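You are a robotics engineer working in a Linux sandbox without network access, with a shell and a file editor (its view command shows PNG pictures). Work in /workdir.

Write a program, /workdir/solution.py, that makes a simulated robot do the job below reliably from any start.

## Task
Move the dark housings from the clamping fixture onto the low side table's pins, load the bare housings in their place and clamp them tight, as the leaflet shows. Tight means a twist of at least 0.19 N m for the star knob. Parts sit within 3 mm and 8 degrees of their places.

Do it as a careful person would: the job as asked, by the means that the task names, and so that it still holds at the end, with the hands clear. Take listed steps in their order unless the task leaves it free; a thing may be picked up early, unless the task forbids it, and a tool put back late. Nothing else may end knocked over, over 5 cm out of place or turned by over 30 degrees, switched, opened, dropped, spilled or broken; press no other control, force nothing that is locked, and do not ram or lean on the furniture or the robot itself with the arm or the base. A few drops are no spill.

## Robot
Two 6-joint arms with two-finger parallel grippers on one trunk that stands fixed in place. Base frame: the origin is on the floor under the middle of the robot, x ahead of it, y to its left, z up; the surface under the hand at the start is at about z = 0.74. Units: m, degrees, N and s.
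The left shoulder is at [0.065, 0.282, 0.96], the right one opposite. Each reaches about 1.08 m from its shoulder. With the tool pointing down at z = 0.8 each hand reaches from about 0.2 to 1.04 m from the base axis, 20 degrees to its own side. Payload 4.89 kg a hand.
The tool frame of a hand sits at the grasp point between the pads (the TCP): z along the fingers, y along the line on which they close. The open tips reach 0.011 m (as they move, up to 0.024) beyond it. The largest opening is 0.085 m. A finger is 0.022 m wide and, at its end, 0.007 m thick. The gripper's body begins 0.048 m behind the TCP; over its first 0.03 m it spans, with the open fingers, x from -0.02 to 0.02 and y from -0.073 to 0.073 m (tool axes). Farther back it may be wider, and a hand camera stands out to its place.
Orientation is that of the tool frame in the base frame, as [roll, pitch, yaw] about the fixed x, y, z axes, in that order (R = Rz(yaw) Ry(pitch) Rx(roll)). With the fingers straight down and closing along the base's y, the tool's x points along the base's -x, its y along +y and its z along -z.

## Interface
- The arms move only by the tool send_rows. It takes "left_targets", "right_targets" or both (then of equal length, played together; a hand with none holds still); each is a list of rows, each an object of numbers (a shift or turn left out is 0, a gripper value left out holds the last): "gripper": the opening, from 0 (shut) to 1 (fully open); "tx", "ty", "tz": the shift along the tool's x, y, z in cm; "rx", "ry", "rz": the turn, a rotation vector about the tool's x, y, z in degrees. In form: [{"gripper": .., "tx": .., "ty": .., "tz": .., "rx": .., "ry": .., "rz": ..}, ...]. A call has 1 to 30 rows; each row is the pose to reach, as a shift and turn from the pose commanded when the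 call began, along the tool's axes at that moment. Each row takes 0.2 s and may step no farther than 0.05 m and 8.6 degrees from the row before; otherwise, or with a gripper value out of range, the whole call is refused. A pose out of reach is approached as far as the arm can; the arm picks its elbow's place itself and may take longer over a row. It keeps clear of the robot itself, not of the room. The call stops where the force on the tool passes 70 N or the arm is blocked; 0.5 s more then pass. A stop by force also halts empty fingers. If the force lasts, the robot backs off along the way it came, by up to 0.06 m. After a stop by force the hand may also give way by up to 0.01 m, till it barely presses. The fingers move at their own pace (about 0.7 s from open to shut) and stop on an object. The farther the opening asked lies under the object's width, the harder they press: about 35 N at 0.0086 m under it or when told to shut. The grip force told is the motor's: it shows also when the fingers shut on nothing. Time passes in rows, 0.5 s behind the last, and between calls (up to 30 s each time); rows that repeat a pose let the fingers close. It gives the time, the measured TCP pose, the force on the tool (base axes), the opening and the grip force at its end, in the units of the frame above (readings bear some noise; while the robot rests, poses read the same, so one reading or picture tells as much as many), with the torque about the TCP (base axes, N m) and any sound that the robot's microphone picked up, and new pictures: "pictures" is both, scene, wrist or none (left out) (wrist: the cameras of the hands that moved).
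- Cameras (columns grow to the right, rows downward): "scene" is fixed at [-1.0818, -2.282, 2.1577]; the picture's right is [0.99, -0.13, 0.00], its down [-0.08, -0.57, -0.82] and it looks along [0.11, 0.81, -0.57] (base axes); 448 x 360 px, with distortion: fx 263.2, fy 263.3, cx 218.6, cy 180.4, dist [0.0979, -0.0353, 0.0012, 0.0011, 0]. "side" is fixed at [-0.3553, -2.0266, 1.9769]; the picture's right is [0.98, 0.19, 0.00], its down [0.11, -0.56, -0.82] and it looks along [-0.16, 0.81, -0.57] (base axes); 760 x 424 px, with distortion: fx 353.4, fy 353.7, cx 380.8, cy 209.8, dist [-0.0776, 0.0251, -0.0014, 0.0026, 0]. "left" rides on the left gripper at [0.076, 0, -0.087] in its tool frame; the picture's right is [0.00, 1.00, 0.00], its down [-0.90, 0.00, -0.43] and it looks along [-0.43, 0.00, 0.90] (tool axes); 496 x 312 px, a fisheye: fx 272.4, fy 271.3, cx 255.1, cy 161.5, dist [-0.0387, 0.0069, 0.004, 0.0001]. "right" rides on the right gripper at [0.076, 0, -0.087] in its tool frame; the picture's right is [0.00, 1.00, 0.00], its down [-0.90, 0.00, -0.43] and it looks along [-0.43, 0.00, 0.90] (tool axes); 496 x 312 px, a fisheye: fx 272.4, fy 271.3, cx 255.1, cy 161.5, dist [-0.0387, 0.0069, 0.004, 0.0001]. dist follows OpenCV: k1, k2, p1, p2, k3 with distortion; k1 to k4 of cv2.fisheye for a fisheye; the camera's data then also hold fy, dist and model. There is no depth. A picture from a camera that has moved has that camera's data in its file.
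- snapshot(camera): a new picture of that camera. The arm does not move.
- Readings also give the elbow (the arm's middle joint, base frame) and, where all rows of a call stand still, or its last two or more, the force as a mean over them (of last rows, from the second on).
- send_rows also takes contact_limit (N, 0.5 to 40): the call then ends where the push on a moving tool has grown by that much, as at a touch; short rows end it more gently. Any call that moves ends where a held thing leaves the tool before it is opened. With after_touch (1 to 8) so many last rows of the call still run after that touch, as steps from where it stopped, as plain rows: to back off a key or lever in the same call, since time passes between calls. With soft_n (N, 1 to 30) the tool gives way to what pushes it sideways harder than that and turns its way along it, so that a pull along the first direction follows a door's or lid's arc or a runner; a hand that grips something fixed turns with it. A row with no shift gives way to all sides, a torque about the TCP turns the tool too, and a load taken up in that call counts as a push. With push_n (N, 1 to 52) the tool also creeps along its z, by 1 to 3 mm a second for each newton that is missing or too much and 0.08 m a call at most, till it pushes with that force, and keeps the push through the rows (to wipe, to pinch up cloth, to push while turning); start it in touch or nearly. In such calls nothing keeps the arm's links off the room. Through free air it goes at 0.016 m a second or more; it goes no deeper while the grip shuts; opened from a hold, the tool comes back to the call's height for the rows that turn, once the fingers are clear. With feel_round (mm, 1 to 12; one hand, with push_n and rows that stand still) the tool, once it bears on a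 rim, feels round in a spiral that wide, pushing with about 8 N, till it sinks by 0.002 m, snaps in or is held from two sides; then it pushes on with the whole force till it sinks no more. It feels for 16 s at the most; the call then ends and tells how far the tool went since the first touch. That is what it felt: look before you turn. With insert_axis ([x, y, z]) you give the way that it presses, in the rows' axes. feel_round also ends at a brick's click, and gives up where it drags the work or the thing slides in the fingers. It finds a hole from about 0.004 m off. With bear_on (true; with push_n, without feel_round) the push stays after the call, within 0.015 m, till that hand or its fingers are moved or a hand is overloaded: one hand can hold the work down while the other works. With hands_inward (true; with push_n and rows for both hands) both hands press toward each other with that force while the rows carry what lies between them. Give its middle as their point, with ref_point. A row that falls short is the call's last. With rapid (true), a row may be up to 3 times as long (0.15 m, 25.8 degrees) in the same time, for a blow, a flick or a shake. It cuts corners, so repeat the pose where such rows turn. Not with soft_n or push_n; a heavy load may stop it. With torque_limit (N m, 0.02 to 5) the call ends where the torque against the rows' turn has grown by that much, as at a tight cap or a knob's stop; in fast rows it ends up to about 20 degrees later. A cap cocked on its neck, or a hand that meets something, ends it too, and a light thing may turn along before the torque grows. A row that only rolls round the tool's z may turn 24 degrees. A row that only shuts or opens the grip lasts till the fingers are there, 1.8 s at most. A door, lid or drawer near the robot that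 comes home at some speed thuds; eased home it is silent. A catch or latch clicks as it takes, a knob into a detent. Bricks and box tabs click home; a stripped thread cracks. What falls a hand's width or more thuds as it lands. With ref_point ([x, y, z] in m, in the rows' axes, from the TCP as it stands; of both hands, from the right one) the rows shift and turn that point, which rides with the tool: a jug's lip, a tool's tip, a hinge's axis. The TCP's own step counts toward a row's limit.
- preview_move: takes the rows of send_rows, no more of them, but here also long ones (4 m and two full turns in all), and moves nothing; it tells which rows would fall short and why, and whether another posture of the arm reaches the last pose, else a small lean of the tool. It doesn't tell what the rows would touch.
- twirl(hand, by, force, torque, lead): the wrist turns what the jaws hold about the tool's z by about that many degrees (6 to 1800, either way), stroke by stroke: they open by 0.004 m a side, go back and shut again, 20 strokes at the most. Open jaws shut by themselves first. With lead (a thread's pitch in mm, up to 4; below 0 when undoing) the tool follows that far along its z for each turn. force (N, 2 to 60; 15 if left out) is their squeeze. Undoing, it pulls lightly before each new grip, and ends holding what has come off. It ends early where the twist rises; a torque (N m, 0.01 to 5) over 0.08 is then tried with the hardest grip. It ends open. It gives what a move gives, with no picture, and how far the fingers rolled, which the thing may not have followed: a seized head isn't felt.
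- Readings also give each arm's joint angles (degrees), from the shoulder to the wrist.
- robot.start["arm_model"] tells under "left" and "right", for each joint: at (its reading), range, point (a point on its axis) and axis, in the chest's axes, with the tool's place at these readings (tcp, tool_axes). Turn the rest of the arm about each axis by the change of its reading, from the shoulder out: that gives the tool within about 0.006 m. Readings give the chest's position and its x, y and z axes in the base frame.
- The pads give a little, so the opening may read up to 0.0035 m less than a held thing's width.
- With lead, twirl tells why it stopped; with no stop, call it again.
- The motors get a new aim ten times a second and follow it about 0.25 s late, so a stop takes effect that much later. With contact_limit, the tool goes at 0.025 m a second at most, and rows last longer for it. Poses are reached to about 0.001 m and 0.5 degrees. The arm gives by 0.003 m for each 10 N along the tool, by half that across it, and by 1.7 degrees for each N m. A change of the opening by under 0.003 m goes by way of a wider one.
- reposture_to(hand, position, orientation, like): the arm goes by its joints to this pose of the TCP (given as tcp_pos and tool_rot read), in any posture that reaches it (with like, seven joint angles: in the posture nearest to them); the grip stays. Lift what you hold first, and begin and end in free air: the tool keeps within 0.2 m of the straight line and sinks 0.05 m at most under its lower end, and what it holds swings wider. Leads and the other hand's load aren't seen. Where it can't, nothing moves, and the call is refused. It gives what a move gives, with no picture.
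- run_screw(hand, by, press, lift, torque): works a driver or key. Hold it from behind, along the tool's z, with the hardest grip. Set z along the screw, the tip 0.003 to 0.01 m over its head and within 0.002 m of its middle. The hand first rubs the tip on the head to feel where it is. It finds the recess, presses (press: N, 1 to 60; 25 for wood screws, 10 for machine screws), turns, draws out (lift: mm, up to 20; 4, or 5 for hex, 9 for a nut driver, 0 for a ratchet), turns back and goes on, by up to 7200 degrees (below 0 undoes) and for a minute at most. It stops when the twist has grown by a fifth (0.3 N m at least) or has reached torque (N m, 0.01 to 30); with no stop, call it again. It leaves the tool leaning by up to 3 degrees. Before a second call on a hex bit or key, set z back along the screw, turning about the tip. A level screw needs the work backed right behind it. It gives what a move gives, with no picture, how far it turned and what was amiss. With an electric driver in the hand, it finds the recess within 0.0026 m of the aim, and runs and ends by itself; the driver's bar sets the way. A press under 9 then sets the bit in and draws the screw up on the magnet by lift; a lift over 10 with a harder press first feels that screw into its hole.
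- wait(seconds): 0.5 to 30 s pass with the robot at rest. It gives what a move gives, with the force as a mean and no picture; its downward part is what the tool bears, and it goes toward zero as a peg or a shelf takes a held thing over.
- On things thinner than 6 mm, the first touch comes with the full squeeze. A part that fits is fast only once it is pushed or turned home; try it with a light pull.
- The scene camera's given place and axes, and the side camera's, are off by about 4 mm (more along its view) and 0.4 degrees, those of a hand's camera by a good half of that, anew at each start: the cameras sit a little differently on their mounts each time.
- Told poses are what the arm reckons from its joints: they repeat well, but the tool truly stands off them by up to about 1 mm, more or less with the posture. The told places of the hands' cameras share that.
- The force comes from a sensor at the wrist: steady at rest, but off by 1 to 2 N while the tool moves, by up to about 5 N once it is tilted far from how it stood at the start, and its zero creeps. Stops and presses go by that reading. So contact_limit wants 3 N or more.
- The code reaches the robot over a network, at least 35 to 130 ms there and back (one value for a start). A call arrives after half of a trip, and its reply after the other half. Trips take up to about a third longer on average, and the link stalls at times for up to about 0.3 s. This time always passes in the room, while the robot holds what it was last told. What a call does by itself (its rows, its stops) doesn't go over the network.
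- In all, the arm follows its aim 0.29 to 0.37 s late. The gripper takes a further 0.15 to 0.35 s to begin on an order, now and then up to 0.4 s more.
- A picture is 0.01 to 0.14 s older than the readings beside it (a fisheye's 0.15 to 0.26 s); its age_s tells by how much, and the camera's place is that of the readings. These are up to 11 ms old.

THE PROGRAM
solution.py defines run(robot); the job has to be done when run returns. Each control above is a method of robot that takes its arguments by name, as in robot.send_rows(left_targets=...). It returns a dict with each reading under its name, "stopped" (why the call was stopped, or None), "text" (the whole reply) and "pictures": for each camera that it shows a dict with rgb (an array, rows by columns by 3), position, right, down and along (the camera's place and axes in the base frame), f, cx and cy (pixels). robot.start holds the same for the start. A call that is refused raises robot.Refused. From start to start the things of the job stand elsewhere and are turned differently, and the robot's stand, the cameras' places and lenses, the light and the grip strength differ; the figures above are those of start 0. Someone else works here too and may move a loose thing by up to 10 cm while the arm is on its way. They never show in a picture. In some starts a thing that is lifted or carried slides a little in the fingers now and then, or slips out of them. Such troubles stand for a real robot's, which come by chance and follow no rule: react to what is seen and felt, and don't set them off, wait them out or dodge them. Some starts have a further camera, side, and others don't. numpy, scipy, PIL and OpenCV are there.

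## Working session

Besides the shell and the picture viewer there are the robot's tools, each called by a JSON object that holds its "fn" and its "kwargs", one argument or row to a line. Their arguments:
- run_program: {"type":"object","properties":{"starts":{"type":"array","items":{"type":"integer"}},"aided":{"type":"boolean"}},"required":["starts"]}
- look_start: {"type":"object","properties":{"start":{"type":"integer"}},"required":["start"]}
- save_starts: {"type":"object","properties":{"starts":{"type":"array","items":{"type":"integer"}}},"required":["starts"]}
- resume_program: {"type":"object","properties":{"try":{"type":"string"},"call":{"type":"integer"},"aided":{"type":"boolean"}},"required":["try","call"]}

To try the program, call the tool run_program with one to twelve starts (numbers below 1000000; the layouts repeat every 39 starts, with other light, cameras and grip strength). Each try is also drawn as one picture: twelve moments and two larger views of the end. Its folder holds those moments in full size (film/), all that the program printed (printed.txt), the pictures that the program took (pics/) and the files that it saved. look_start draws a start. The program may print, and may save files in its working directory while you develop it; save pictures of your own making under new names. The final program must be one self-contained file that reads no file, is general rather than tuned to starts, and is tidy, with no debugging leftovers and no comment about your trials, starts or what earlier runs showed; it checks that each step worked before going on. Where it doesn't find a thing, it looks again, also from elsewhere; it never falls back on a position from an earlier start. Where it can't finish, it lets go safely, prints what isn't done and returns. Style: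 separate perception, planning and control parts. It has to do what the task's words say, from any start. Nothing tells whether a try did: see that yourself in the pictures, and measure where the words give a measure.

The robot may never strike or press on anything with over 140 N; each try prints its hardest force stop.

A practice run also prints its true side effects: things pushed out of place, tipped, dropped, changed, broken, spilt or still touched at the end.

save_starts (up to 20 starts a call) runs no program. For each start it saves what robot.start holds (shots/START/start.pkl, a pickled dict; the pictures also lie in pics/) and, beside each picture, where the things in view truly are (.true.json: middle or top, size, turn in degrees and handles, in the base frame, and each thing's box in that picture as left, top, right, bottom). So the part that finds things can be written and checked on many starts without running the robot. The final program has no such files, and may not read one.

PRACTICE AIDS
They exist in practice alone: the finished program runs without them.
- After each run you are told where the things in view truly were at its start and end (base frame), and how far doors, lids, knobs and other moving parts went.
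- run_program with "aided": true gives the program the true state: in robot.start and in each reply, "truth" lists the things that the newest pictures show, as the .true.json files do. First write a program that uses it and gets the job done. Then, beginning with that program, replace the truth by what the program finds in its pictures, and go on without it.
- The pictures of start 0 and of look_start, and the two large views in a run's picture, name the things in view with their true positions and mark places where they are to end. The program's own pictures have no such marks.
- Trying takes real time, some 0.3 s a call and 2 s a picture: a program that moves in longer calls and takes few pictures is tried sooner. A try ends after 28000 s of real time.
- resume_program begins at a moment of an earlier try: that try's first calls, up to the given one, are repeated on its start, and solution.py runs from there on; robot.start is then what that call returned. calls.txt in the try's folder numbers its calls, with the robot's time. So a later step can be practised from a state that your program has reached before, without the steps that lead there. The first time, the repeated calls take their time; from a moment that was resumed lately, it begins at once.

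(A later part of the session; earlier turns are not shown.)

View /workdir/tmp/a.png

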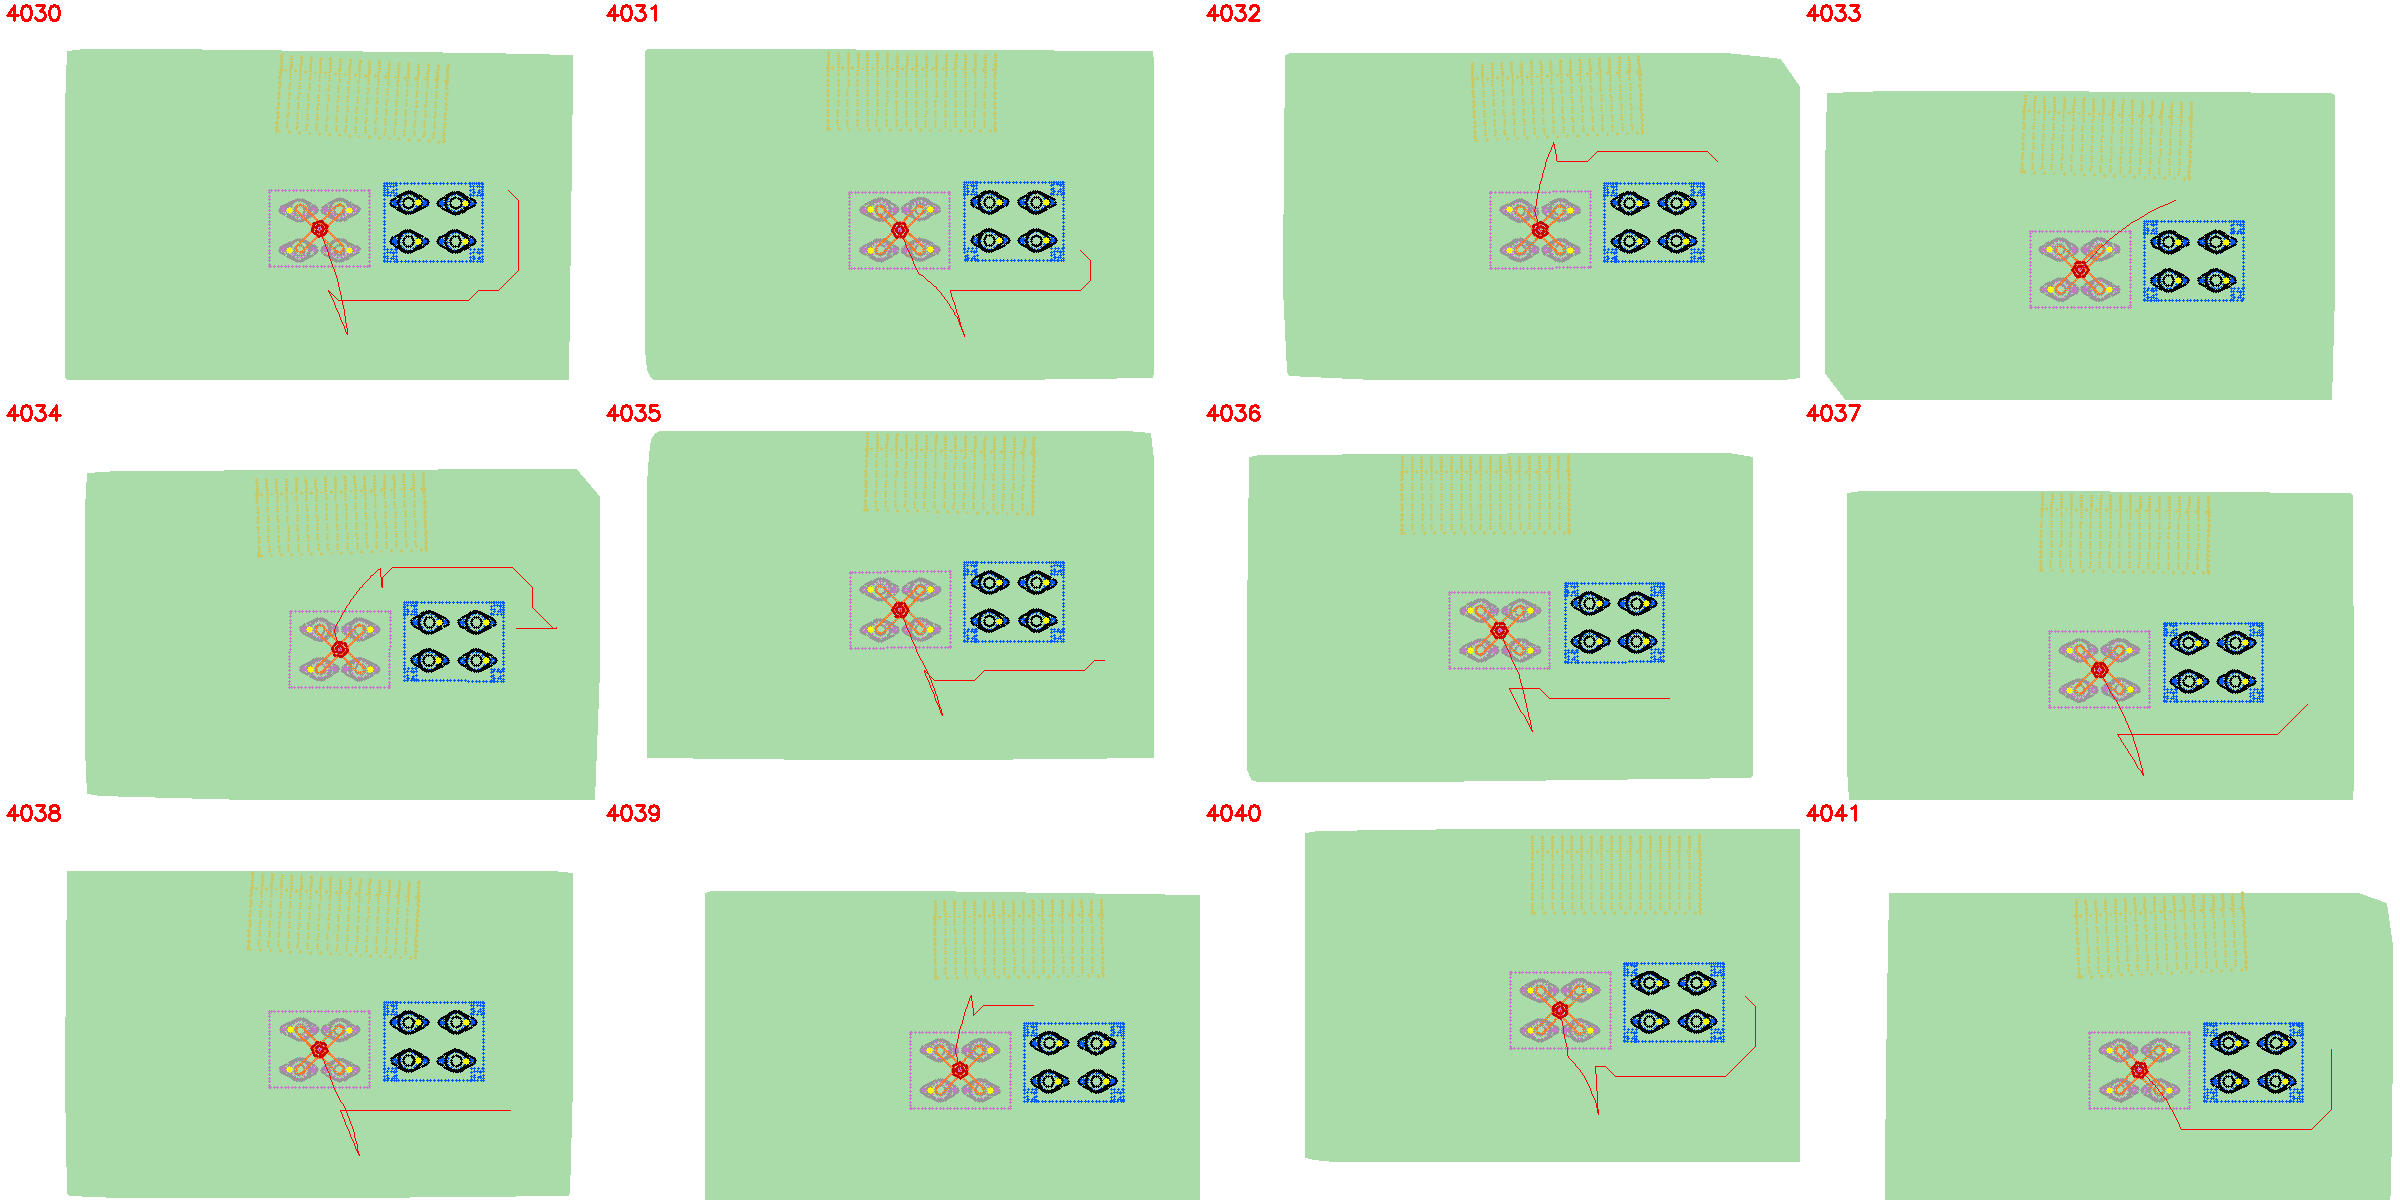

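```bash
cd /workdir; wc -l src/*.py; cat src/44_planner.py
```

```text
   29 src/00_head.py
  102 src/10_geometry.py
  289 src/20_shapes.py
  102 src/30_views.py
  200 src/32_fitting.py
  230 src/34_scene.py
  101 src/40_kinematics.py
   81 src/42_grips.py
  261 src/44_planner.py
   90 src/50_control.py
  298 src/52_worker.py
  136 src/60_job.py
 1919 total
# ---------------------------------------------------------------------------------------------
# Planning: picks, drops and routes
# ---------------------------------------------------------------------------------------------

PARKED = {"right": shift(0.45, -0.57, 1.15) @ DOWN, "left": shift(0.45, 0.57, 1.15) @ DOWN}
LEAST_ROOM, AMPLE_ROOM = 2.5 * MM, 12 * MM
RELAY_COST = 7.0            # of setting a part down on the way and gripping it anew
LIFTS = np.array([shift(z=height * MM) for height in (0, 12, 25, 40, 60, 80)])


@dataclass
class Drop:
    """Where a held part is to go: onto a station's seat, or else onto a free spot of the table."""
    pose: np.ndarray
    cost: float = 0.0
    station: Thing = None


@dataclass
class Hold:
    """A hand's grip on a thing."""
    hand: str
    thing: Thing
    grip: Grip

    @property
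    def tool(self):
        return self.thing.pose @ self.grip.pose

    @property
    def points(self):
        """Points all over the gripper and the thing, in the tool frame."""
        return np.vstack([self.grip.points(), carry(inverse(self.grip.pose), self.thing.shape.skin[::2])])


def tool_lean(tools):
    return 180.0 - lean_of(tools)


def parked_arm(hand, kinematics):
    """The room that a parked hand and the root of its arm take up."""
    shape = Shape("parked arm", spacing=100)
    shape.prism(disc(0, 0, 110), -350, 30, "", PARKED[hand])
    shape.prism(disc(*kinematics.points[0, :2] / MM, 215), 800, 1450, "")
    return Thing(shape, np.eye(4))


class Planner:
    """Chooses hands, grips, places and paths that leave room to everything in the scene."""

    def __init__(self, scene, start):
        self.scene = scene
        self.arms = {hand: Kinematics(start, hand) for hand in HANDS}
        self.parked = {hand: parked_arm(hand, self.arms[hand]) for hand in HANDS}
        self.failures = []      # tool poses at which something went wrong

    @property
    def floor(self):
        """The height over which a hand may travel, above any loose part and any unseen station."""
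        return TABLE_Z + (0.125 if all(self.scene.all(shape) for shape in STATIONS) else 0.29)

    def room(self, hand, tools, points, without=None, least_slack=0.3):
        """The least room that points riding on the tool, and the arm, leave along some poses."""
        joints, slack = self.arms[hand].solve(tools)
        if slack.min() < least_slack or np.abs(np.diff(joints, axis=0)).max(initial=0.0) > 1.0:
            return -np.inf
        return self._rooms(hand, tools, joints, points, without).min()

    def best_hold(self, things, seats):
        """The hold that most cheaply brings one of some things to a seat, or else out into the open."""
        best, limit = None, np.inf
        for thing in things:
            drops = seats + ([] if self.in_the_open(thing) else self.spots(thing))
            for bound, hold in self.holds(thing):
                if bound + (0.0 if hold.grip.steady else RELAY_COST) >= limit:
                    continue
                cost = bound + self.cramp(hold, hold.tool, hold.grip.spare)
                drop = cost < limit and self.best_drop(hold, drops, limit - cost)
                if drop and self.way_out(hold) is not None:
                    best, limit = hold, cost + drop.cost
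        return best

    def first_hold(self, things):
        """A hold on the first of some things that can be brought out into the open."""
        return next(filter(None, (self.best_hold([thing], []) for thing in things)), None)

    def best_grip(self, thing):
        """The cheapest steady hold on a thing that stays where it is."""
        costs = [(bound + self.cramp(hold, hold.tool, hold.grip.spare), hold)
                 for bound, hold in self.holds(thing) if hold.grip.steady]
        cost, hold = min(costs, key=lambda entry: entry[0], default=(np.inf, None))
        return hold if cost < np.inf else None

    def holds(self, thing):
        """The holds on a thing that are in reach, each after a lower bound of its cost, in that order."""
        grips = grips_of(thing.shape)
        tools = thing.pose @ np.array([grip.pose for grip in grips])
        lever = np.linalg.norm((tools[:, :3, 3] - thing.middle)[:, :2], axis=1)
        bounds = [grip.cost for grip in grips] + tool_lean(tools) / 45 + lever / (20 * MM) + self._blame(tools)
        found = [(bounds[index] + 0.5 * (hand == "left"), Hold(hand, thing, grips[index])) for hand in HANDS
                 for index in np.flatnonzero((self.arms[hand].solve(tools)[1] > 1) & (tool_lean(tools) < 52))]
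        return sorted(found, key=lambda entry: entry[0])

    def cramp(self, hold, tool, spare, least_slack=1.0):
        """The cost of the lack of room for a hold at a tool pose and for the open hand's way there."""
        shut, opened = hold.grip.points(), hold.grip.points(spare)
        if min(lowest(tool, shut), lowest(tool, opened)) < TABLE_Z + 1.2 * MM:
            return np.inf
        room = self.room(hold.hand, tool[None], shut, hold.thing, least_slack)
        if room > LEAST_ROOM:
            room = min(room, self.room(hold.hand, tool @ APPROACH, opened, hold.thing, least_slack))
        return max(AMPLE_ROOM - room, 0.0) / (3 * MM) if room > LEAST_ROOM else np.inf

    def way_out(self, hold):
        """Tool poses that lift a gripped thing clear: straight up, or first aside from under an edge."""
        asides = [(0.0, 0.0)] + [(far * np.cos(way), far * np.sin(way)) for far in (12 * MM, 25 * MM, 40 * MM)
                                 for way in np.radians(np.arange(0, 360, 45))]
        skin, others = carry(hold.thing.pose, hold.thing.shape.skin), self.scene.others(hold.thing)
        least = [min(gaps(skin, [other]), 3 * MM) - 1.5 * MM for other in others]
        for aside in asides:
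            way = np.array([(0, 0, 0), (0, 0, 3 * MM), (*aside, 3 * MM), (*aside, 85 * MM)])
            moves = np.vstack([np.linspace(start, end, 2 + int(np.linalg.norm(end - start) / (4 * MM)))
                               for start, end in zip(way, way[1:])])
            if (all(gaps(skin + moves[:, None], [other]).min() > room for other, room in zip(others, least))
                    and self.room(hold.hand, frame(moves[::3]) @ hold.tool, hold.grip.points(), hold.thing) > MM):
                return frame([*way[:-1], (*aside, LIFT[hold.thing.shape])]) @ hold.tool
        return None

    def best_drop(self, hold, drops, limit=np.inf):
        """The cheapest of some drops for a held thing, if one costs less than a limit."""
        drops = [drop for drop in drops if drop.cost < limit and (hold.grip.steady or not drop.station)]
        if not drops:
            return None
        tools = np.array([drop.pose for drop in drops]) @ hold.grip.pose
        lean, seat = tool_lean(tools), np.array([bool(drop.station) for drop in drops])
        joints, slack = self.arms[hold.hand].solve(tools)
        swing = np.abs(joints - self.arms[hold.hand].solve(hold.tool[None])[0]).max(axis=1)
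        bounds = [drop.cost for drop in drops] + lean / np.where(seat, 20, 45) + swing / 10 + self._blame(tools)
        over_table = np.minimum(lowest(tools, hold.grip.points()) - TABLE_Z + MM,
                                link_gaps(self.arms[hold.hand], joints, []))
        bounds[(slack < 1) | (over_table < LEAST_ROOM) | (lean > np.where(seat, 34, 95))] = np.inf
        best = None
        for index in np.argsort(bounds)[:30]:
            if bounds[index] >= limit:
                break
            cost = bounds[index] + self.cramp(hold, tools[index], NARROW)
            if cost < limit and self._lands(hold, drops[index]) and self._leads_on(hold.thing, drops[index]):
                best, limit = replace(drops[index], cost=cost), cost
        return best

    def spots(self, thing):
        """Drops on free spots of the table near a thing: upright, or else halfway to that."""
        places = np.array(list(itertools.product(np.arange(0.38, 0.87, 0.03), np.arange(-0.78, 0.28, 0.03))))
        places = places[self._openness(places, thing) > 8 * MM]
        if not len(places):
            return []
        costs = RELAY_COST + 3.0 * np.linalg.norm(places - thing.middle[:2], axis=1)
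        costs += np.maximum(40 * MM - self._openness(places, thing), 0.0) / (12 * MM)
        rests = [(0.0, np.eye(4))] + [(RELAY_COST, rest) for rest in halfway_rests(thing) if lean_of(thing.pose) > 60]
        drops = []
        for extra, rest in rests:
            rest = rest @ shift(*-thing.shape.middle)
            rest = shift(z=TABLE_Z - lowest(rest, thing.shape.skin)) @ rest
            turned = [turn("z", yaw) @ rest for yaw in range(0, 360, 30)]
            drops += [Drop(shift(*places[index]) @ pose, costs[index] + extra)
                      for index in np.argsort(costs)[:75:3] for pose in turned]
        return drops

    def in_the_open(self, thing):
        return lean_of(thing.pose) < 5 and self._openness(thing.middle[None, :2], thing)[0] > 0

    def viewpoints(self, place, count=3):
        """A hand, and tool poses from which its camera looks at a place of the table from different sides."""
        aimed = shift(z=-0.28) @ shift(x=0.1)
        tools = np.array([shift(*place, TABLE_Z + 0.05) @ turn("z", yaw) @ turn("y", lean) @ DOWN @ aimed
                          for yaw in range(0, 360, 45) for lean in (0, 15)])
        points = gripper_points(FULL_OPENING)
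        free = {hand: [tool for tool in tools if self.room(hand, tool[None], points, least_slack=1.0) > AMPLE_ROOM
                       and lowest(tool, points) > self.floor] for hand in HANDS}
        hand = max(HANDS, key=lambda side: len(free[side]))
        chosen = free[hand][:1]
        while len(chosen) < min(count, len(free[hand])):
            chosen.append(max(free[hand], key=lambda tool: apart(np.array(chosen), tool)[0].min()))
        return hand, chosen

    def route(self, hand, start, goal, points, carrying=False):
        """Legs of tool poses that lead up from a start, over everything, and down to a goal.

        The last loose part goes low over the free table for as long as it can, where a slip does no harm.
        """
        arm, floor, approach = self.arms[hand], self.floor, start[None]
        if carrying and sum(thing.seated for thing in self.scene.things) == sum(map(EXPECTED.get, PARTS)) - 1:
            floor, approach = TABLE_Z + 15 * MM, self._level_way(hand, start, goal, points)
        start = approach[-1]
        wanted = min(AMPLE_ROOM, *(self.room(hand, end[None], points) - 2 * MM for end in (start, goal)))

        def raised(pose, rise, pull):
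            inward = unit((arm.points[0] - pose[:3, 3]) * (1, 1, 0)) * pull
            return frame(inward + UP * max(floor + rise - lowest(pose, points), 0.0)) @ pose

        for rise, pull in itertools.product((0.01, 0.05, 0.1, 0.13, 0.17, 0.22), (0.0, 0.05, 0.12, -0.05)):
            ends = np.array([raised(start, rise, pull), raised(goal, rise, pull)])
            first, last = arm.solve(ends)[0]
            over = arm.forward(np.linspace(first, last, 3 + int(np.abs(last - first).max() / 0.04)))[0]
            legs = [line(start, ends[0], 12), over, line(ends[1], goal, 12)]
            if (lowest(over, points).min() > floor
                    and all(self.room(hand, leg, points) >= wanted > -np.inf for leg in legs)):
                return [approach, *legs]
        return None

    def _level_way(self, hand, start, goal, points):
        """Tool poses at the height of a start that lead around the stations toward a goal."""
        offsets = np.array(list(itertools.product(np.arange(-24, 25) * 25 * MM, repeat=2)))
        inside = [self.scene.margin_on_table(place) > 70 * MM for place in start[:2, 3] + offsets]
        tools = frame(at_height(offsets[inside], 0)) @ start
        joints, slack = self.arms[hand].solve(tools)
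        tools, joints = tools[slack > 1], joints[slack > 1]
        tools = np.array([start, *tools[self._rooms(hand, tools, joints, points) > 1.5 * AMPLE_ROOM]])
        lengths = distance_matrix(tools[:, :2, 3], tools[:, :2, 3]) + 1e-6
        costs, previous = dijkstra(lengths * (lengths < 40 * MM), indices=0, return_predecessors=True)
        way = [np.argmin(costs + 5.0 * np.linalg.norm(tools[:, :2, 3] - goal[:2, 3], axis=1))]
        while way[0]:
            way.insert(0, previous[way[0]])
        return tools[way] if self.room(hand, tools[way], points) > LEAST_ROOM else start[None]

    def _rooms(self, hand, tools, joints, points, without=None):
        """The room that points riding on the tool, and the arm, leave at each of some poses."""
        things = self.scene.others(without) + [self.parked[other] for other in HANDS if other != hand]
        return np.minimum(gaps(carry(tools, points), things), link_gaps(self.arms[hand], joints, things))

    def _lands(self, hold, drop):
        """Whether the shut hand and its thing come straight down to a drop without touching another part."""
        beside = [thing for thing in self.scene.others(hold.thing) if thing is not drop.station
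                  and carry(thing.pose, thing.shape.skin)[:, 2].max() > drop.pose[2, 3] + 12 * MM]
        return (gaps(carry(LIFTS @ drop.pose, hold.thing.shape.skin), beside).min() > LEAST_ROOM
                and self.room(hold.hand, LIFTS @ drop.pose @ hold.grip.pose, hold.grip.points(), hold.thing,
                              least_slack=1.0) > LEAST_ROOM)

    def _leads_on(self, thing, drop):
        """Whether a thing is upright at a drop, or lies there so that it can easily be stood up."""
        return lean_of(drop.pose) < 60 or any(
            self.cramp(replace(hold, thing=thing), hold.tool, hold.grip.spare) < 1.0
            for _, hold in self.holds(Thing(thing.shape, drop.pose)) if tool_lean(hold.grip.pose) < 50)

    def _blame(self, tools):
        """An extra cost for tool poses like those at which something went wrong."""
        costs = np.zeros(len(tools))
        for failure in self.failures:
            distance, angle = apart(failure, tools)
            costs += 1.5 * ((distance < 25 * MM) & (angle < 20))
        return costs

    def _openness(self, places, thing):
        """How much more than the least room places on the table leave a thing, within the right arm's reach."""
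        reach = np.linalg.norm(places - self.arms["right"].points[0, :2], axis=1)
        outlines = [cv2.convexHull(carry(other.pose, other.shape.skin)[:, :2].astype(np.float32))
                    for other in self.scene.others(thing)]
        rooms = [min([self.scene.margin_on_table(place)] + [-depth_in(outline, place) for outline in outlines])
                 for place in places]
        return np.min([np.subtract(rooms, max(thing.shape.radius + 13 * MM, 75 * MM)), reach - 0.35, 0.83 - reach],
                      axis=0)
```

```bash
cd /workdir; cat src/60_job.py src/52_worker.py
```

```text
# ---------------------------------------------------------------------------------------------
# The job
# ---------------------------------------------------------------------------------------------

@dataclass
class Step:
    """Parts of one shape go onto the seats of a station."""
    words: str
    shape: Shape
    station: Shape
    seats: list


STEPS = [Step("move the dark housings onto the side table's pins", DARK_HOUSING, SIDE_TABLE, SIDE_TABLE.seats),
         Step("load the bare housings onto the fixture's pins", BARE_HOUSING, FIXTURE, FIXTURE.seats),
         Step("put the spider onto the post", SPIDER, FIXTURE, [shift(z=SPIDER_SEAT)]),
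         Step("put the star knob onto the stud", KNOB, FIXTURE, [shift(z=KNOB_SEAT)])]
PATIENCE = 14       # moves in a row that bring the job no further


class Job:
    """Does the first step that the scene shows as undone, again and again, till none is left."""

    def __init__(self, robot):
        self.worker = Worker(robot)
        self.scene, self.planner = self.worker.scene, self.worker.planner
        self.tight = False

    def do(self):
        self.worker.survey()
        troubled, most_seated, idle = False, 0, 0
        while self.undone() and idle < PATIENCE:
            try:
                if troubled or self.scene.missing():
                    self.worker.recover()
                troubled = False
                self.advance()
            except Trouble as trouble:
                print(f"Trouble: {trouble}.")
                troubled = True
            seated = sum(len(self.seated(step)) for step in STEPS)
            most_seated, idle = (seated, 0) if seated > most_seated else (most_seated, idle + 1)
        self.worker.withdraw()

    def undone(self):
        """The words for all that is left to do."""
        left = [step.words for step in STEPS if len(self.seated(step)) < len(step.seats)]
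        return left + ["tighten the star knob"] * (not self.tight)

    def seated(self, step):
        """Which part sits on which of a step's seats."""
        slack = KNOB_TRAVEL if step.shape is KNOB else 0.0
        found = {}
        for station, part in itertools.product(self.scene.all(step.station), self.scene.all(step.shape)):
            for index, seat in enumerate(step.seats):
                seats = station.pose @ seat @ turns_of(step.shape)
                offset = part.pose[:3, 3] - seats[0, :3, 3]
                offset[2] -= np.clip(offset[2], -slack, 0.0)
                error = max(np.linalg.norm(offset) / (4.5 * MM), apart(part.pose, seats)[1].min() / 7)
                if error < (1.7 if part.seated else 1.0):
                    found[index] = part
        return found

    def advance(self):
        for step in STEPS:
            seated = self.seated(step)
            if len(seated) < len(step.seats):
                self.tight = False
                self.load(step, seated)
                return
        self.clamp()

    def clamp(self):
        """Tighten the knob, which has to get far enough down to bear on the spider."""
        knob, fixture = self.scene.all(KNOB)[0], self.scene.all(FIXTURE)[0]
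        hold = self.planner.best_grip(knob)
        if hold is None:
            raise Trouble("the star knob is out of reach")
        self.worker.tighten(hold)
        if knob.pose[2, 3] - fixture.pose[2, 3] > KNOB_SEAT - KNOB_TRAVEL / 2:
            raise Trouble("the star knob binds before it bears on the spider")
        self.tight = True

    def load(self, step, seated):
        """Bring one more part to its seat, or else make room for that."""
        loose = [part for part in self.scene.all(step.shape) if part not in seated.values()]
        seats = [Drop(pose, station=station) for station in self.scene.all(step.station)
                 for index, seat in enumerate(step.seats) if index not in seated
                 for pose in station.pose @ seat @ turns_of(step.shape)]
        if not loose or not seats:
            raise Trouble(f"no {step.station.name if loose else step.shape.name} is in sight")
        hold = self.planner.best_hold(loose, seats)
        if hold is None:
            self.make_room(loose, seats)
            return
        self.move(hold, seats)
        if len(self.seated(step)) == len(step.seats) > 1:
            self.worker.look_around(self.scene.all(step.station)[0].middle[:2])

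    def move(self, hold, seats=()):
        self.worker.pick(hold)
        self.worker.place(list(seats))

    def make_room(self, loose, seats):
        """Set aside the nearest unseated part that may be in the way of some parts or seats."""
        done = [part for step in STEPS for part in self.seated(step).values()]
        places = [part.middle for part in loose] + [seat.pose[:3, 3] for seat in seats]
        hold = self.planner.first_hold([part for part in self.scene.parts_near(places, 0.2)
                                        if part not in done + loose])
        if hold:
            self.move(hold)
        else:
            self.dig_out(loose[0])

    def dig_out(self, part):
        """Set aside the seated parts that shut one in, and then that one; if none does, it is sought anew."""
        around = [other for other in self.scene.parts_near([part.middle], 0.13) if other is not part]
        with self.scene.without(around):
            hopeful = self.planner.first_hold([part])
        while hopeful and (hold := self.planner.first_hold([part, *around])):
            self.move(hold)
            if hold.thing is part:
                return
            around.remove(hold.thing)
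        self.worker.focus = part.middle[:2]
        self.scene.things.remove(part)
        raise Trouble(f"no grip on the {part.shape.name} is free")


def run(robot):
    job = Job(robot)
    job.do()
    if job.undone():
        print("Not done: " + "; ".join(job.undone()) + ".")
    else:
        print(f"Done: all parts are seated, and the star knob has borne a twist of {TWIST} N m.")
# ---------------------------------------------------------------------------------------------
# Control: looking, picking, placing and tightening
# ---------------------------------------------------------------------------------------------

# Where the cameras first look at the table from: x, y, turn about the upright, lean.
SURVEY = {"right": [(0.50, -0.62, 0, 10), (0.72, -0.62, -90, 10), (0.58, -0.28, -90, 10), (0.44, -0.30, 0, 15),
                    (0.55, -0.05, 0, 10), (0.76, -0.15, 90, 0), (0.78, -0.45, 90, 15)],
          "left": [(0.55, 0.22, 0, 10), (0.76, 0.05, 0, 0), (0.78, 0.15, -90, 10)]}
SURVEY_Z = 1.08
SEARCH = list(itertools.product((0.5, 0.8), (-0.65, -0.25, 0.15)))
CLOSE = shift(z=-55 * MM)       # from a grip to the last look before it


class Worker:
    """Carries out the steps of the job with both arms, and checks each by sight and touch."""

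    def __init__(self, robot):
        self.scene = Scene()
        self.planner = Planner(self.scene, robot.start)
        self.arms = {hand: Arm(robot, hand) for hand in HANDS}
        self.first_views = [View(self.arms[hand].camera, robot.start, hand) for hand in HANDS]
        self.hold = None        # on the thing that is being carried
        self.meant = None       # its grip as it was planned
        self.focus = None       # the place on the table where the work goes on

    def travel(self, hand, goal):
        """Take a hand over everything to a pose, once the other one is out of the way."""
        for other in HANDS:
            if other != hand:
                self.park(other)
        self._move(hand, goal)

    def park(self, hand):
        if apart(self.arms[hand].pose, PARKED[hand])[0] > 10 * MM:
            self._move(hand, PARKED[hand])

    def survey(self):
        """Look at the whole table, and then closer at each part of it while something is missing."""
        views = list(self.first_views)
        for hand, stations in SURVEY.items():
            views += self._views(hand, [shift(x, y, SURVEY_Z) @ turn("z", yaw) @ turn("y", lean) @ DOWN
                                        for x, y, yaw, lean in stations])
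        self.scene.survey(views, calibrate=bool(self.first_views))
        self.first_views = []
        for place in SEARCH:
            if self.scene.missing():
                self.look_around(place)

    def look_around(self, place):
        views = self._views(*self.planner.viewpoints(place))
        if views:
            self.scene.survey(views)

    def pick(self, hold):
        """Grip a thing and lift it clear."""
        arm = self.arms[hold.hand]
        with self._backing_out(hold):
            self._reach(hold)
            way = self.planner.way_out(hold)
            if way is None:
                raise Trouble(f"the {hold.thing.shape.name} has no way out")
            self._grip(hold)
            if arm.follow(way[1:], pace=5 * MM, guard=15):
                arm.follow(way[2::-1], pace=5 * MM, guard=8)
                raise Trouble(f"the {hold.thing.shape.name} is caught")
        self.scene.things.remove(hold.thing)
        self.hold, self.meant = hold, hold.grip

    def place(self, seats):
        """Set the carried thing onto one of some seats or, failing that, onto a free spot."""
        hold, arm = self.hold, self.arms[self.hold.hand]
        self._measure_grip(arm.look())
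        drop = self._choose(seats if hold.grip.steady else []) or self._choose(self.planner.spots(hold.thing))
        if drop is None:
            raise Trouble(f"there is no place for the {hold.thing.shape.name}")
        self.focus = drop.pose[:2, 3]
        self.travel(hold.hand, shift(z=LIFT[hold.thing.shape]) @ drop.pose @ hold.grip.pose)
        if drop.station:
            self._seat(drop)
        else:
            self._set_down(drop)
        hold.thing.seated = False
        self._let_go()
        self._confirm(hold.thing, [arm.look()], 8 * MM)
        hold.thing.seated = bool(drop.station)

    def tighten(self, hold):
        """Screw the knob down and prove its twist."""
        arm, knob = self.arms[hold.hand], hold.thing
        with self._backing_out(hold):
            self._reach(hold)
            for _ in range(3):
                travel, stopped = arm.screw(900, TWIST)
                knob.pose = shift(z=-travel) @ frame(knob.pose[:3, 3], (arm.pose @ inverse(hold.grip.pose))[:3, :3])
                if stopped:
                    break
            self._grip(hold)
            if not arm.twist(15, TWIST):
                raise Trouble("the star knob still gives way")
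        self._back_out(hold)

    def recover(self):
        """After a trouble, free the hands and see anew how things stand."""
        if self.hold:
            self.arms[self.hold.hand].wait(0.5)
            if self._still_held():
                self.place([])
        self.arms["right"].wait(2.5)
        if self.focus is not None:
            self.look_around(self.focus)
        if self.scene.missing():
            self.survey()

    def withdraw(self):
        """Put down what is still carried, right where it is if need be, and take the hands away."""
        if self.hold:
            with suppress(Trouble):
                self.place([])
        if self.hold:
            arm = self.arms[self.hold.hand]
            with suppress(Trouble):
                arm.follow([shift(z=TABLE_Z - 5 * MM - lowest(arm.pose, self.hold.points)) @ arm.pose], 5 * MM, 5)
            self._let_go()
        for hand in HANDS:
            with suppress(Trouble):
                self.park(hand)

    def _move(self, hand, goal):
        arm = self.arms[hand]
        carrying = self.hold and self.hold.hand == hand
        points = self.hold.points if carrying else gripper_points(round(arm.opening, 3))
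        legs = self.planner.route(hand, arm.pose, goal, points, carrying)
        if legs is None:
            self.planner.failures.append(goal)
            arm.follow([shift(z=30 * MM) @ arm.pose], guard=8)
            raise Trouble(f"the {hand} hand has no free way")
        for leg in legs:
            if np.max(apart(arm.pose, leg) / np.array([[2 * MM], [1.0]])) > 1:
                arm.follow(leg[1:])

    def _views(self, hand, tools):
        """Pictures from those of some tool poses that the hand gets to."""
        views = []
        for tool in tools:
            with suppress(Trouble):
                self.travel(hand, tool)
                self.arms[hand].set_opening(FULL_OPENING)
                views.append(self.arms[hand].look())
        return views

    def _reach(self, hold):
        """Bring the open fingers around a thing, looking twice on the way that it stays put."""
        arm, thing = self.arms[hold.hand], hold.thing
        self.focus = thing.middle[:2]
        arm.set_opening(hold.grip.width + hold.grip.spare)
        self.travel(hold.hand, hold.tool @ APPROACH[-1])
        views = [arm.look()]
        self._confirm(thing, views, 8 * MM)
        if arm.follow([hold.tool @ CLOSE], 5 * MM, guard=6):
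            raise Trouble(f"something is in the way of the {thing.shape.name}")
        views.append(arm.look())
        self._confirm(thing, views, 3 * MM)
        if self.planner.cramp(hold, hold.tool, hold.grip.spare, least_slack=0.3) == np.inf:
            raise Trouble(f"there is no room to grip the {thing.shape.name}")
        arm.follow([hold.tool @ CLOSE])
        if arm.follow([hold.tool], 5 * MM, guard=6) and apart(arm.pose, hold.tool)[0] > 3 * MM:
            raise Trouble(f"the fingers met something beside the {thing.shape.name}")

    def _confirm(self, thing, views, tolerance):
        """Refine a thing's pose; the newest view must show it about where it was thought to be."""
        before = replace(thing)
        self.scene.settle(thing, views, play((3, 3, 1.5), (2, 2, 4)))
        fit = self.scene.fit(thing, views[-1:])
        ground(thing)
        moved = np.linalg.norm(thing.middle - before.middle) > tolerance or apart(thing.pose, before.pose)[1] > 30
        if moved or fit < Scene.FAIR_FIT:
            raise Trouble(f"the {thing.shape.name} isn't where it was expected")

    def _grip(self, hold):
        arm = self.arms[hold.hand]
        arm.set_opening(0.0)
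        expected, hold.grip = hold.grip.width, replace(hold.grip, width=max(hold.grip.width, arm.width))
        if abs(arm.width - expected) > 6 * MM:
            raise Trouble(f"the fingers shut to {arm.width / MM:.0f} mm on the {hold.thing.shape.name}")

    @contextmanager
    def _backing_out(self, hold):
        """On a trouble within, remember where it was and take the hand back."""
        try:
            yield
        except Trouble:
            self.planner.failures.append(hold.tool)
            self._back_out(hold)
            raise

    def _back_out(self, hold):
        """Open the fingers a little and draw the hand back along them."""
        arm = self.arms[hold.hand]
        arm.set_opening(max(arm.opening, hold.grip.width + NARROW))
        if apart(arm.pose, hold.tool)[0] < 0.9 * HOVER:
            arm.follow([arm.pose @ shift(z=apart(arm.pose, hold.tool)[0] - HOVER)], 15 * MM)

    def _let_go(self):
        """Loosen the grip and slide the pads down from under any rim before the fingers open."""
        hold, self.hold = self.hold, None
        arm = self.arms[hold.hand]
        hold.thing.pose = arm.pose @ inverse(hold.grip.pose)
        ground(hold.thing)
        self.scene.things.append(hold.thing)
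        if hold.thing.shape in HOUSINGS:
            sink = np.clip(lowest(arm.pose, hold.grip.points()) - TABLE_Z - 2 * MM, 0.0, 5 * MM)
            arm.set_opening(arm.width + 1.5 * MM)
            with suppress(Trouble):
                arm.follow([shift(z=-sink) @ arm.pose], 2.5 * MM, guard=15)
        self._back_out(hold)

    def _still_held(self):
        """Whether the carried thing is still between the fingers.

        If not, it counts as missing, and fingers that have shut on a pin instead are drawn off it.
        """
        arm = self.arms[self.hold.hand]
        if arm.width > 15 * MM:
            return True
        self.focus, self.hold = arm.pose[:2, 3], None
        if arm.width > 2 * MM:
            arm.set_opening(arm.width + NARROW)
            arm.follow([arm.pose @ shift(z=-40 * MM)], 10 * MM)
        return False

    def _measure_grip(self, view):
        """See how the carried thing sits in the fingers; a grip that can't be made out isn't steady."""
        hold = self.hold
        if not self._still_held():
            raise Trouble(f"the {hold.thing.shape.name} has slipped out")
        hold.thing.pose = view.tool @ inverse(self.meant.pose)
        if refit(hold.thing, [view], [], play((4, 0.7, 6), (0.8, 7, 5), view.tool[:3, :3])) > 0.3:
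            hold.grip = replace(self.meant, pose=inverse(hold.thing.pose) @ view.tool)
        else:
            hold.grip = replace(self.meant, steady=False)

    def _choose(self, drops):
        """The best of some drops for the grip as it was measured, or else as it was planned."""
        return (self.planner.best_drop(self.hold, drops)
                or self.planner.best_drop(replace(self.hold, grip=self.meant), drops))

    def _seat(self, drop):
        """Line the carried thing up over a seat by sight, and lower it till touch tells that it is home."""
        hold, arm = self.hold, self.arms[self.hold.hand]
        seat, views = inverse(drop.station.pose) @ drop.pose, []
        lead_in = LEAD_IN[hold.thing.shape]
        above = shift(z=lead_in + 7 * MM)
        for aside in ((0, 0), (0, 0), (1, 0), (-1, 0), (0, 1), (0, -1)):
            for _ in range(4):
                views.append(arm.look())
                goal = shift(*np.multiply(aside, 1.5 * MM)) @ self._aim(drop.station, seat, views[-3:])
                distance, angle = apart(arm.pose, above @ goal)
                if distance < 1.5 * MM and angle < 1.5:
                    break
                arm.follow([above @ goal], 5 * MM, guard=8)
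            arm.follow([above @ goal])
            if self._press_home(goal, lead_in):
                return
            arm.follow([above @ goal], 10 * MM)
        self.planner.failures.append(goal)
        raise Trouble(f"the {hold.thing.shape.name} doesn't go onto its seat")

    def _aim(self, station, seat, views):
        """The tool pose that seats the carried thing, as the same camera sees it and the station."""
        hold = self.hold
        self._measure_grip(views[-1])
        refit(station, views, self.scene.things + [hold.thing], play((2.5, 2.5, 0.05), (0.02, 0.02, 0.6)))
        goal = station.pose @ seat @ hold.grip.pose
        if not hold.grip.steady or self.planner.room(hold.hand, goal[None], hold.grip.points(NARROW)) < -MM:
            raise Trouble(f"the {hold.thing.shape.name} has slid too far in the fingers")
        return goal

    def _press_home(self, goal, lead_in):
        """Go down to a seat, on from wherever its pins lead the hand; tells whether it got there."""
        arm, target = self.arms[self.hold.hand], goal
        for guard in (8, 12, 16):
            arm.follow([shift(z=-5 * MM) @ target], 2.5 * MM, guard)
            left = arm.pose[2, 3] - goal[2, 3]
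            if not 3.5 * MM < left < lead_in - 2.5 * MM:
                break
            target = shift(z=-left) @ arm.pose
        return left <= 3.5 * MM

    def _set_down(self, drop):
        """Lower the carried thing onto the table."""
        hold, arm = self.hold, self.arms[self.hold.hand]
        self._measure_grip(arm.look())
        goal = drop.pose @ hold.grip.pose
        if not arm.follow([shift(z=25 * MM) @ goal], 5 * MM, guard=6):
            arm.follow([shift(z=-8 * MM) @ goal], 2.5 * MM, guard=5)
        if arm.pose[2, 3] - goal[2, 3] > 8 * MM:
            self.planner.failures.append(goal)
            raise Trouble(f"the {hold.thing.shape.name} met something on its way down")
```

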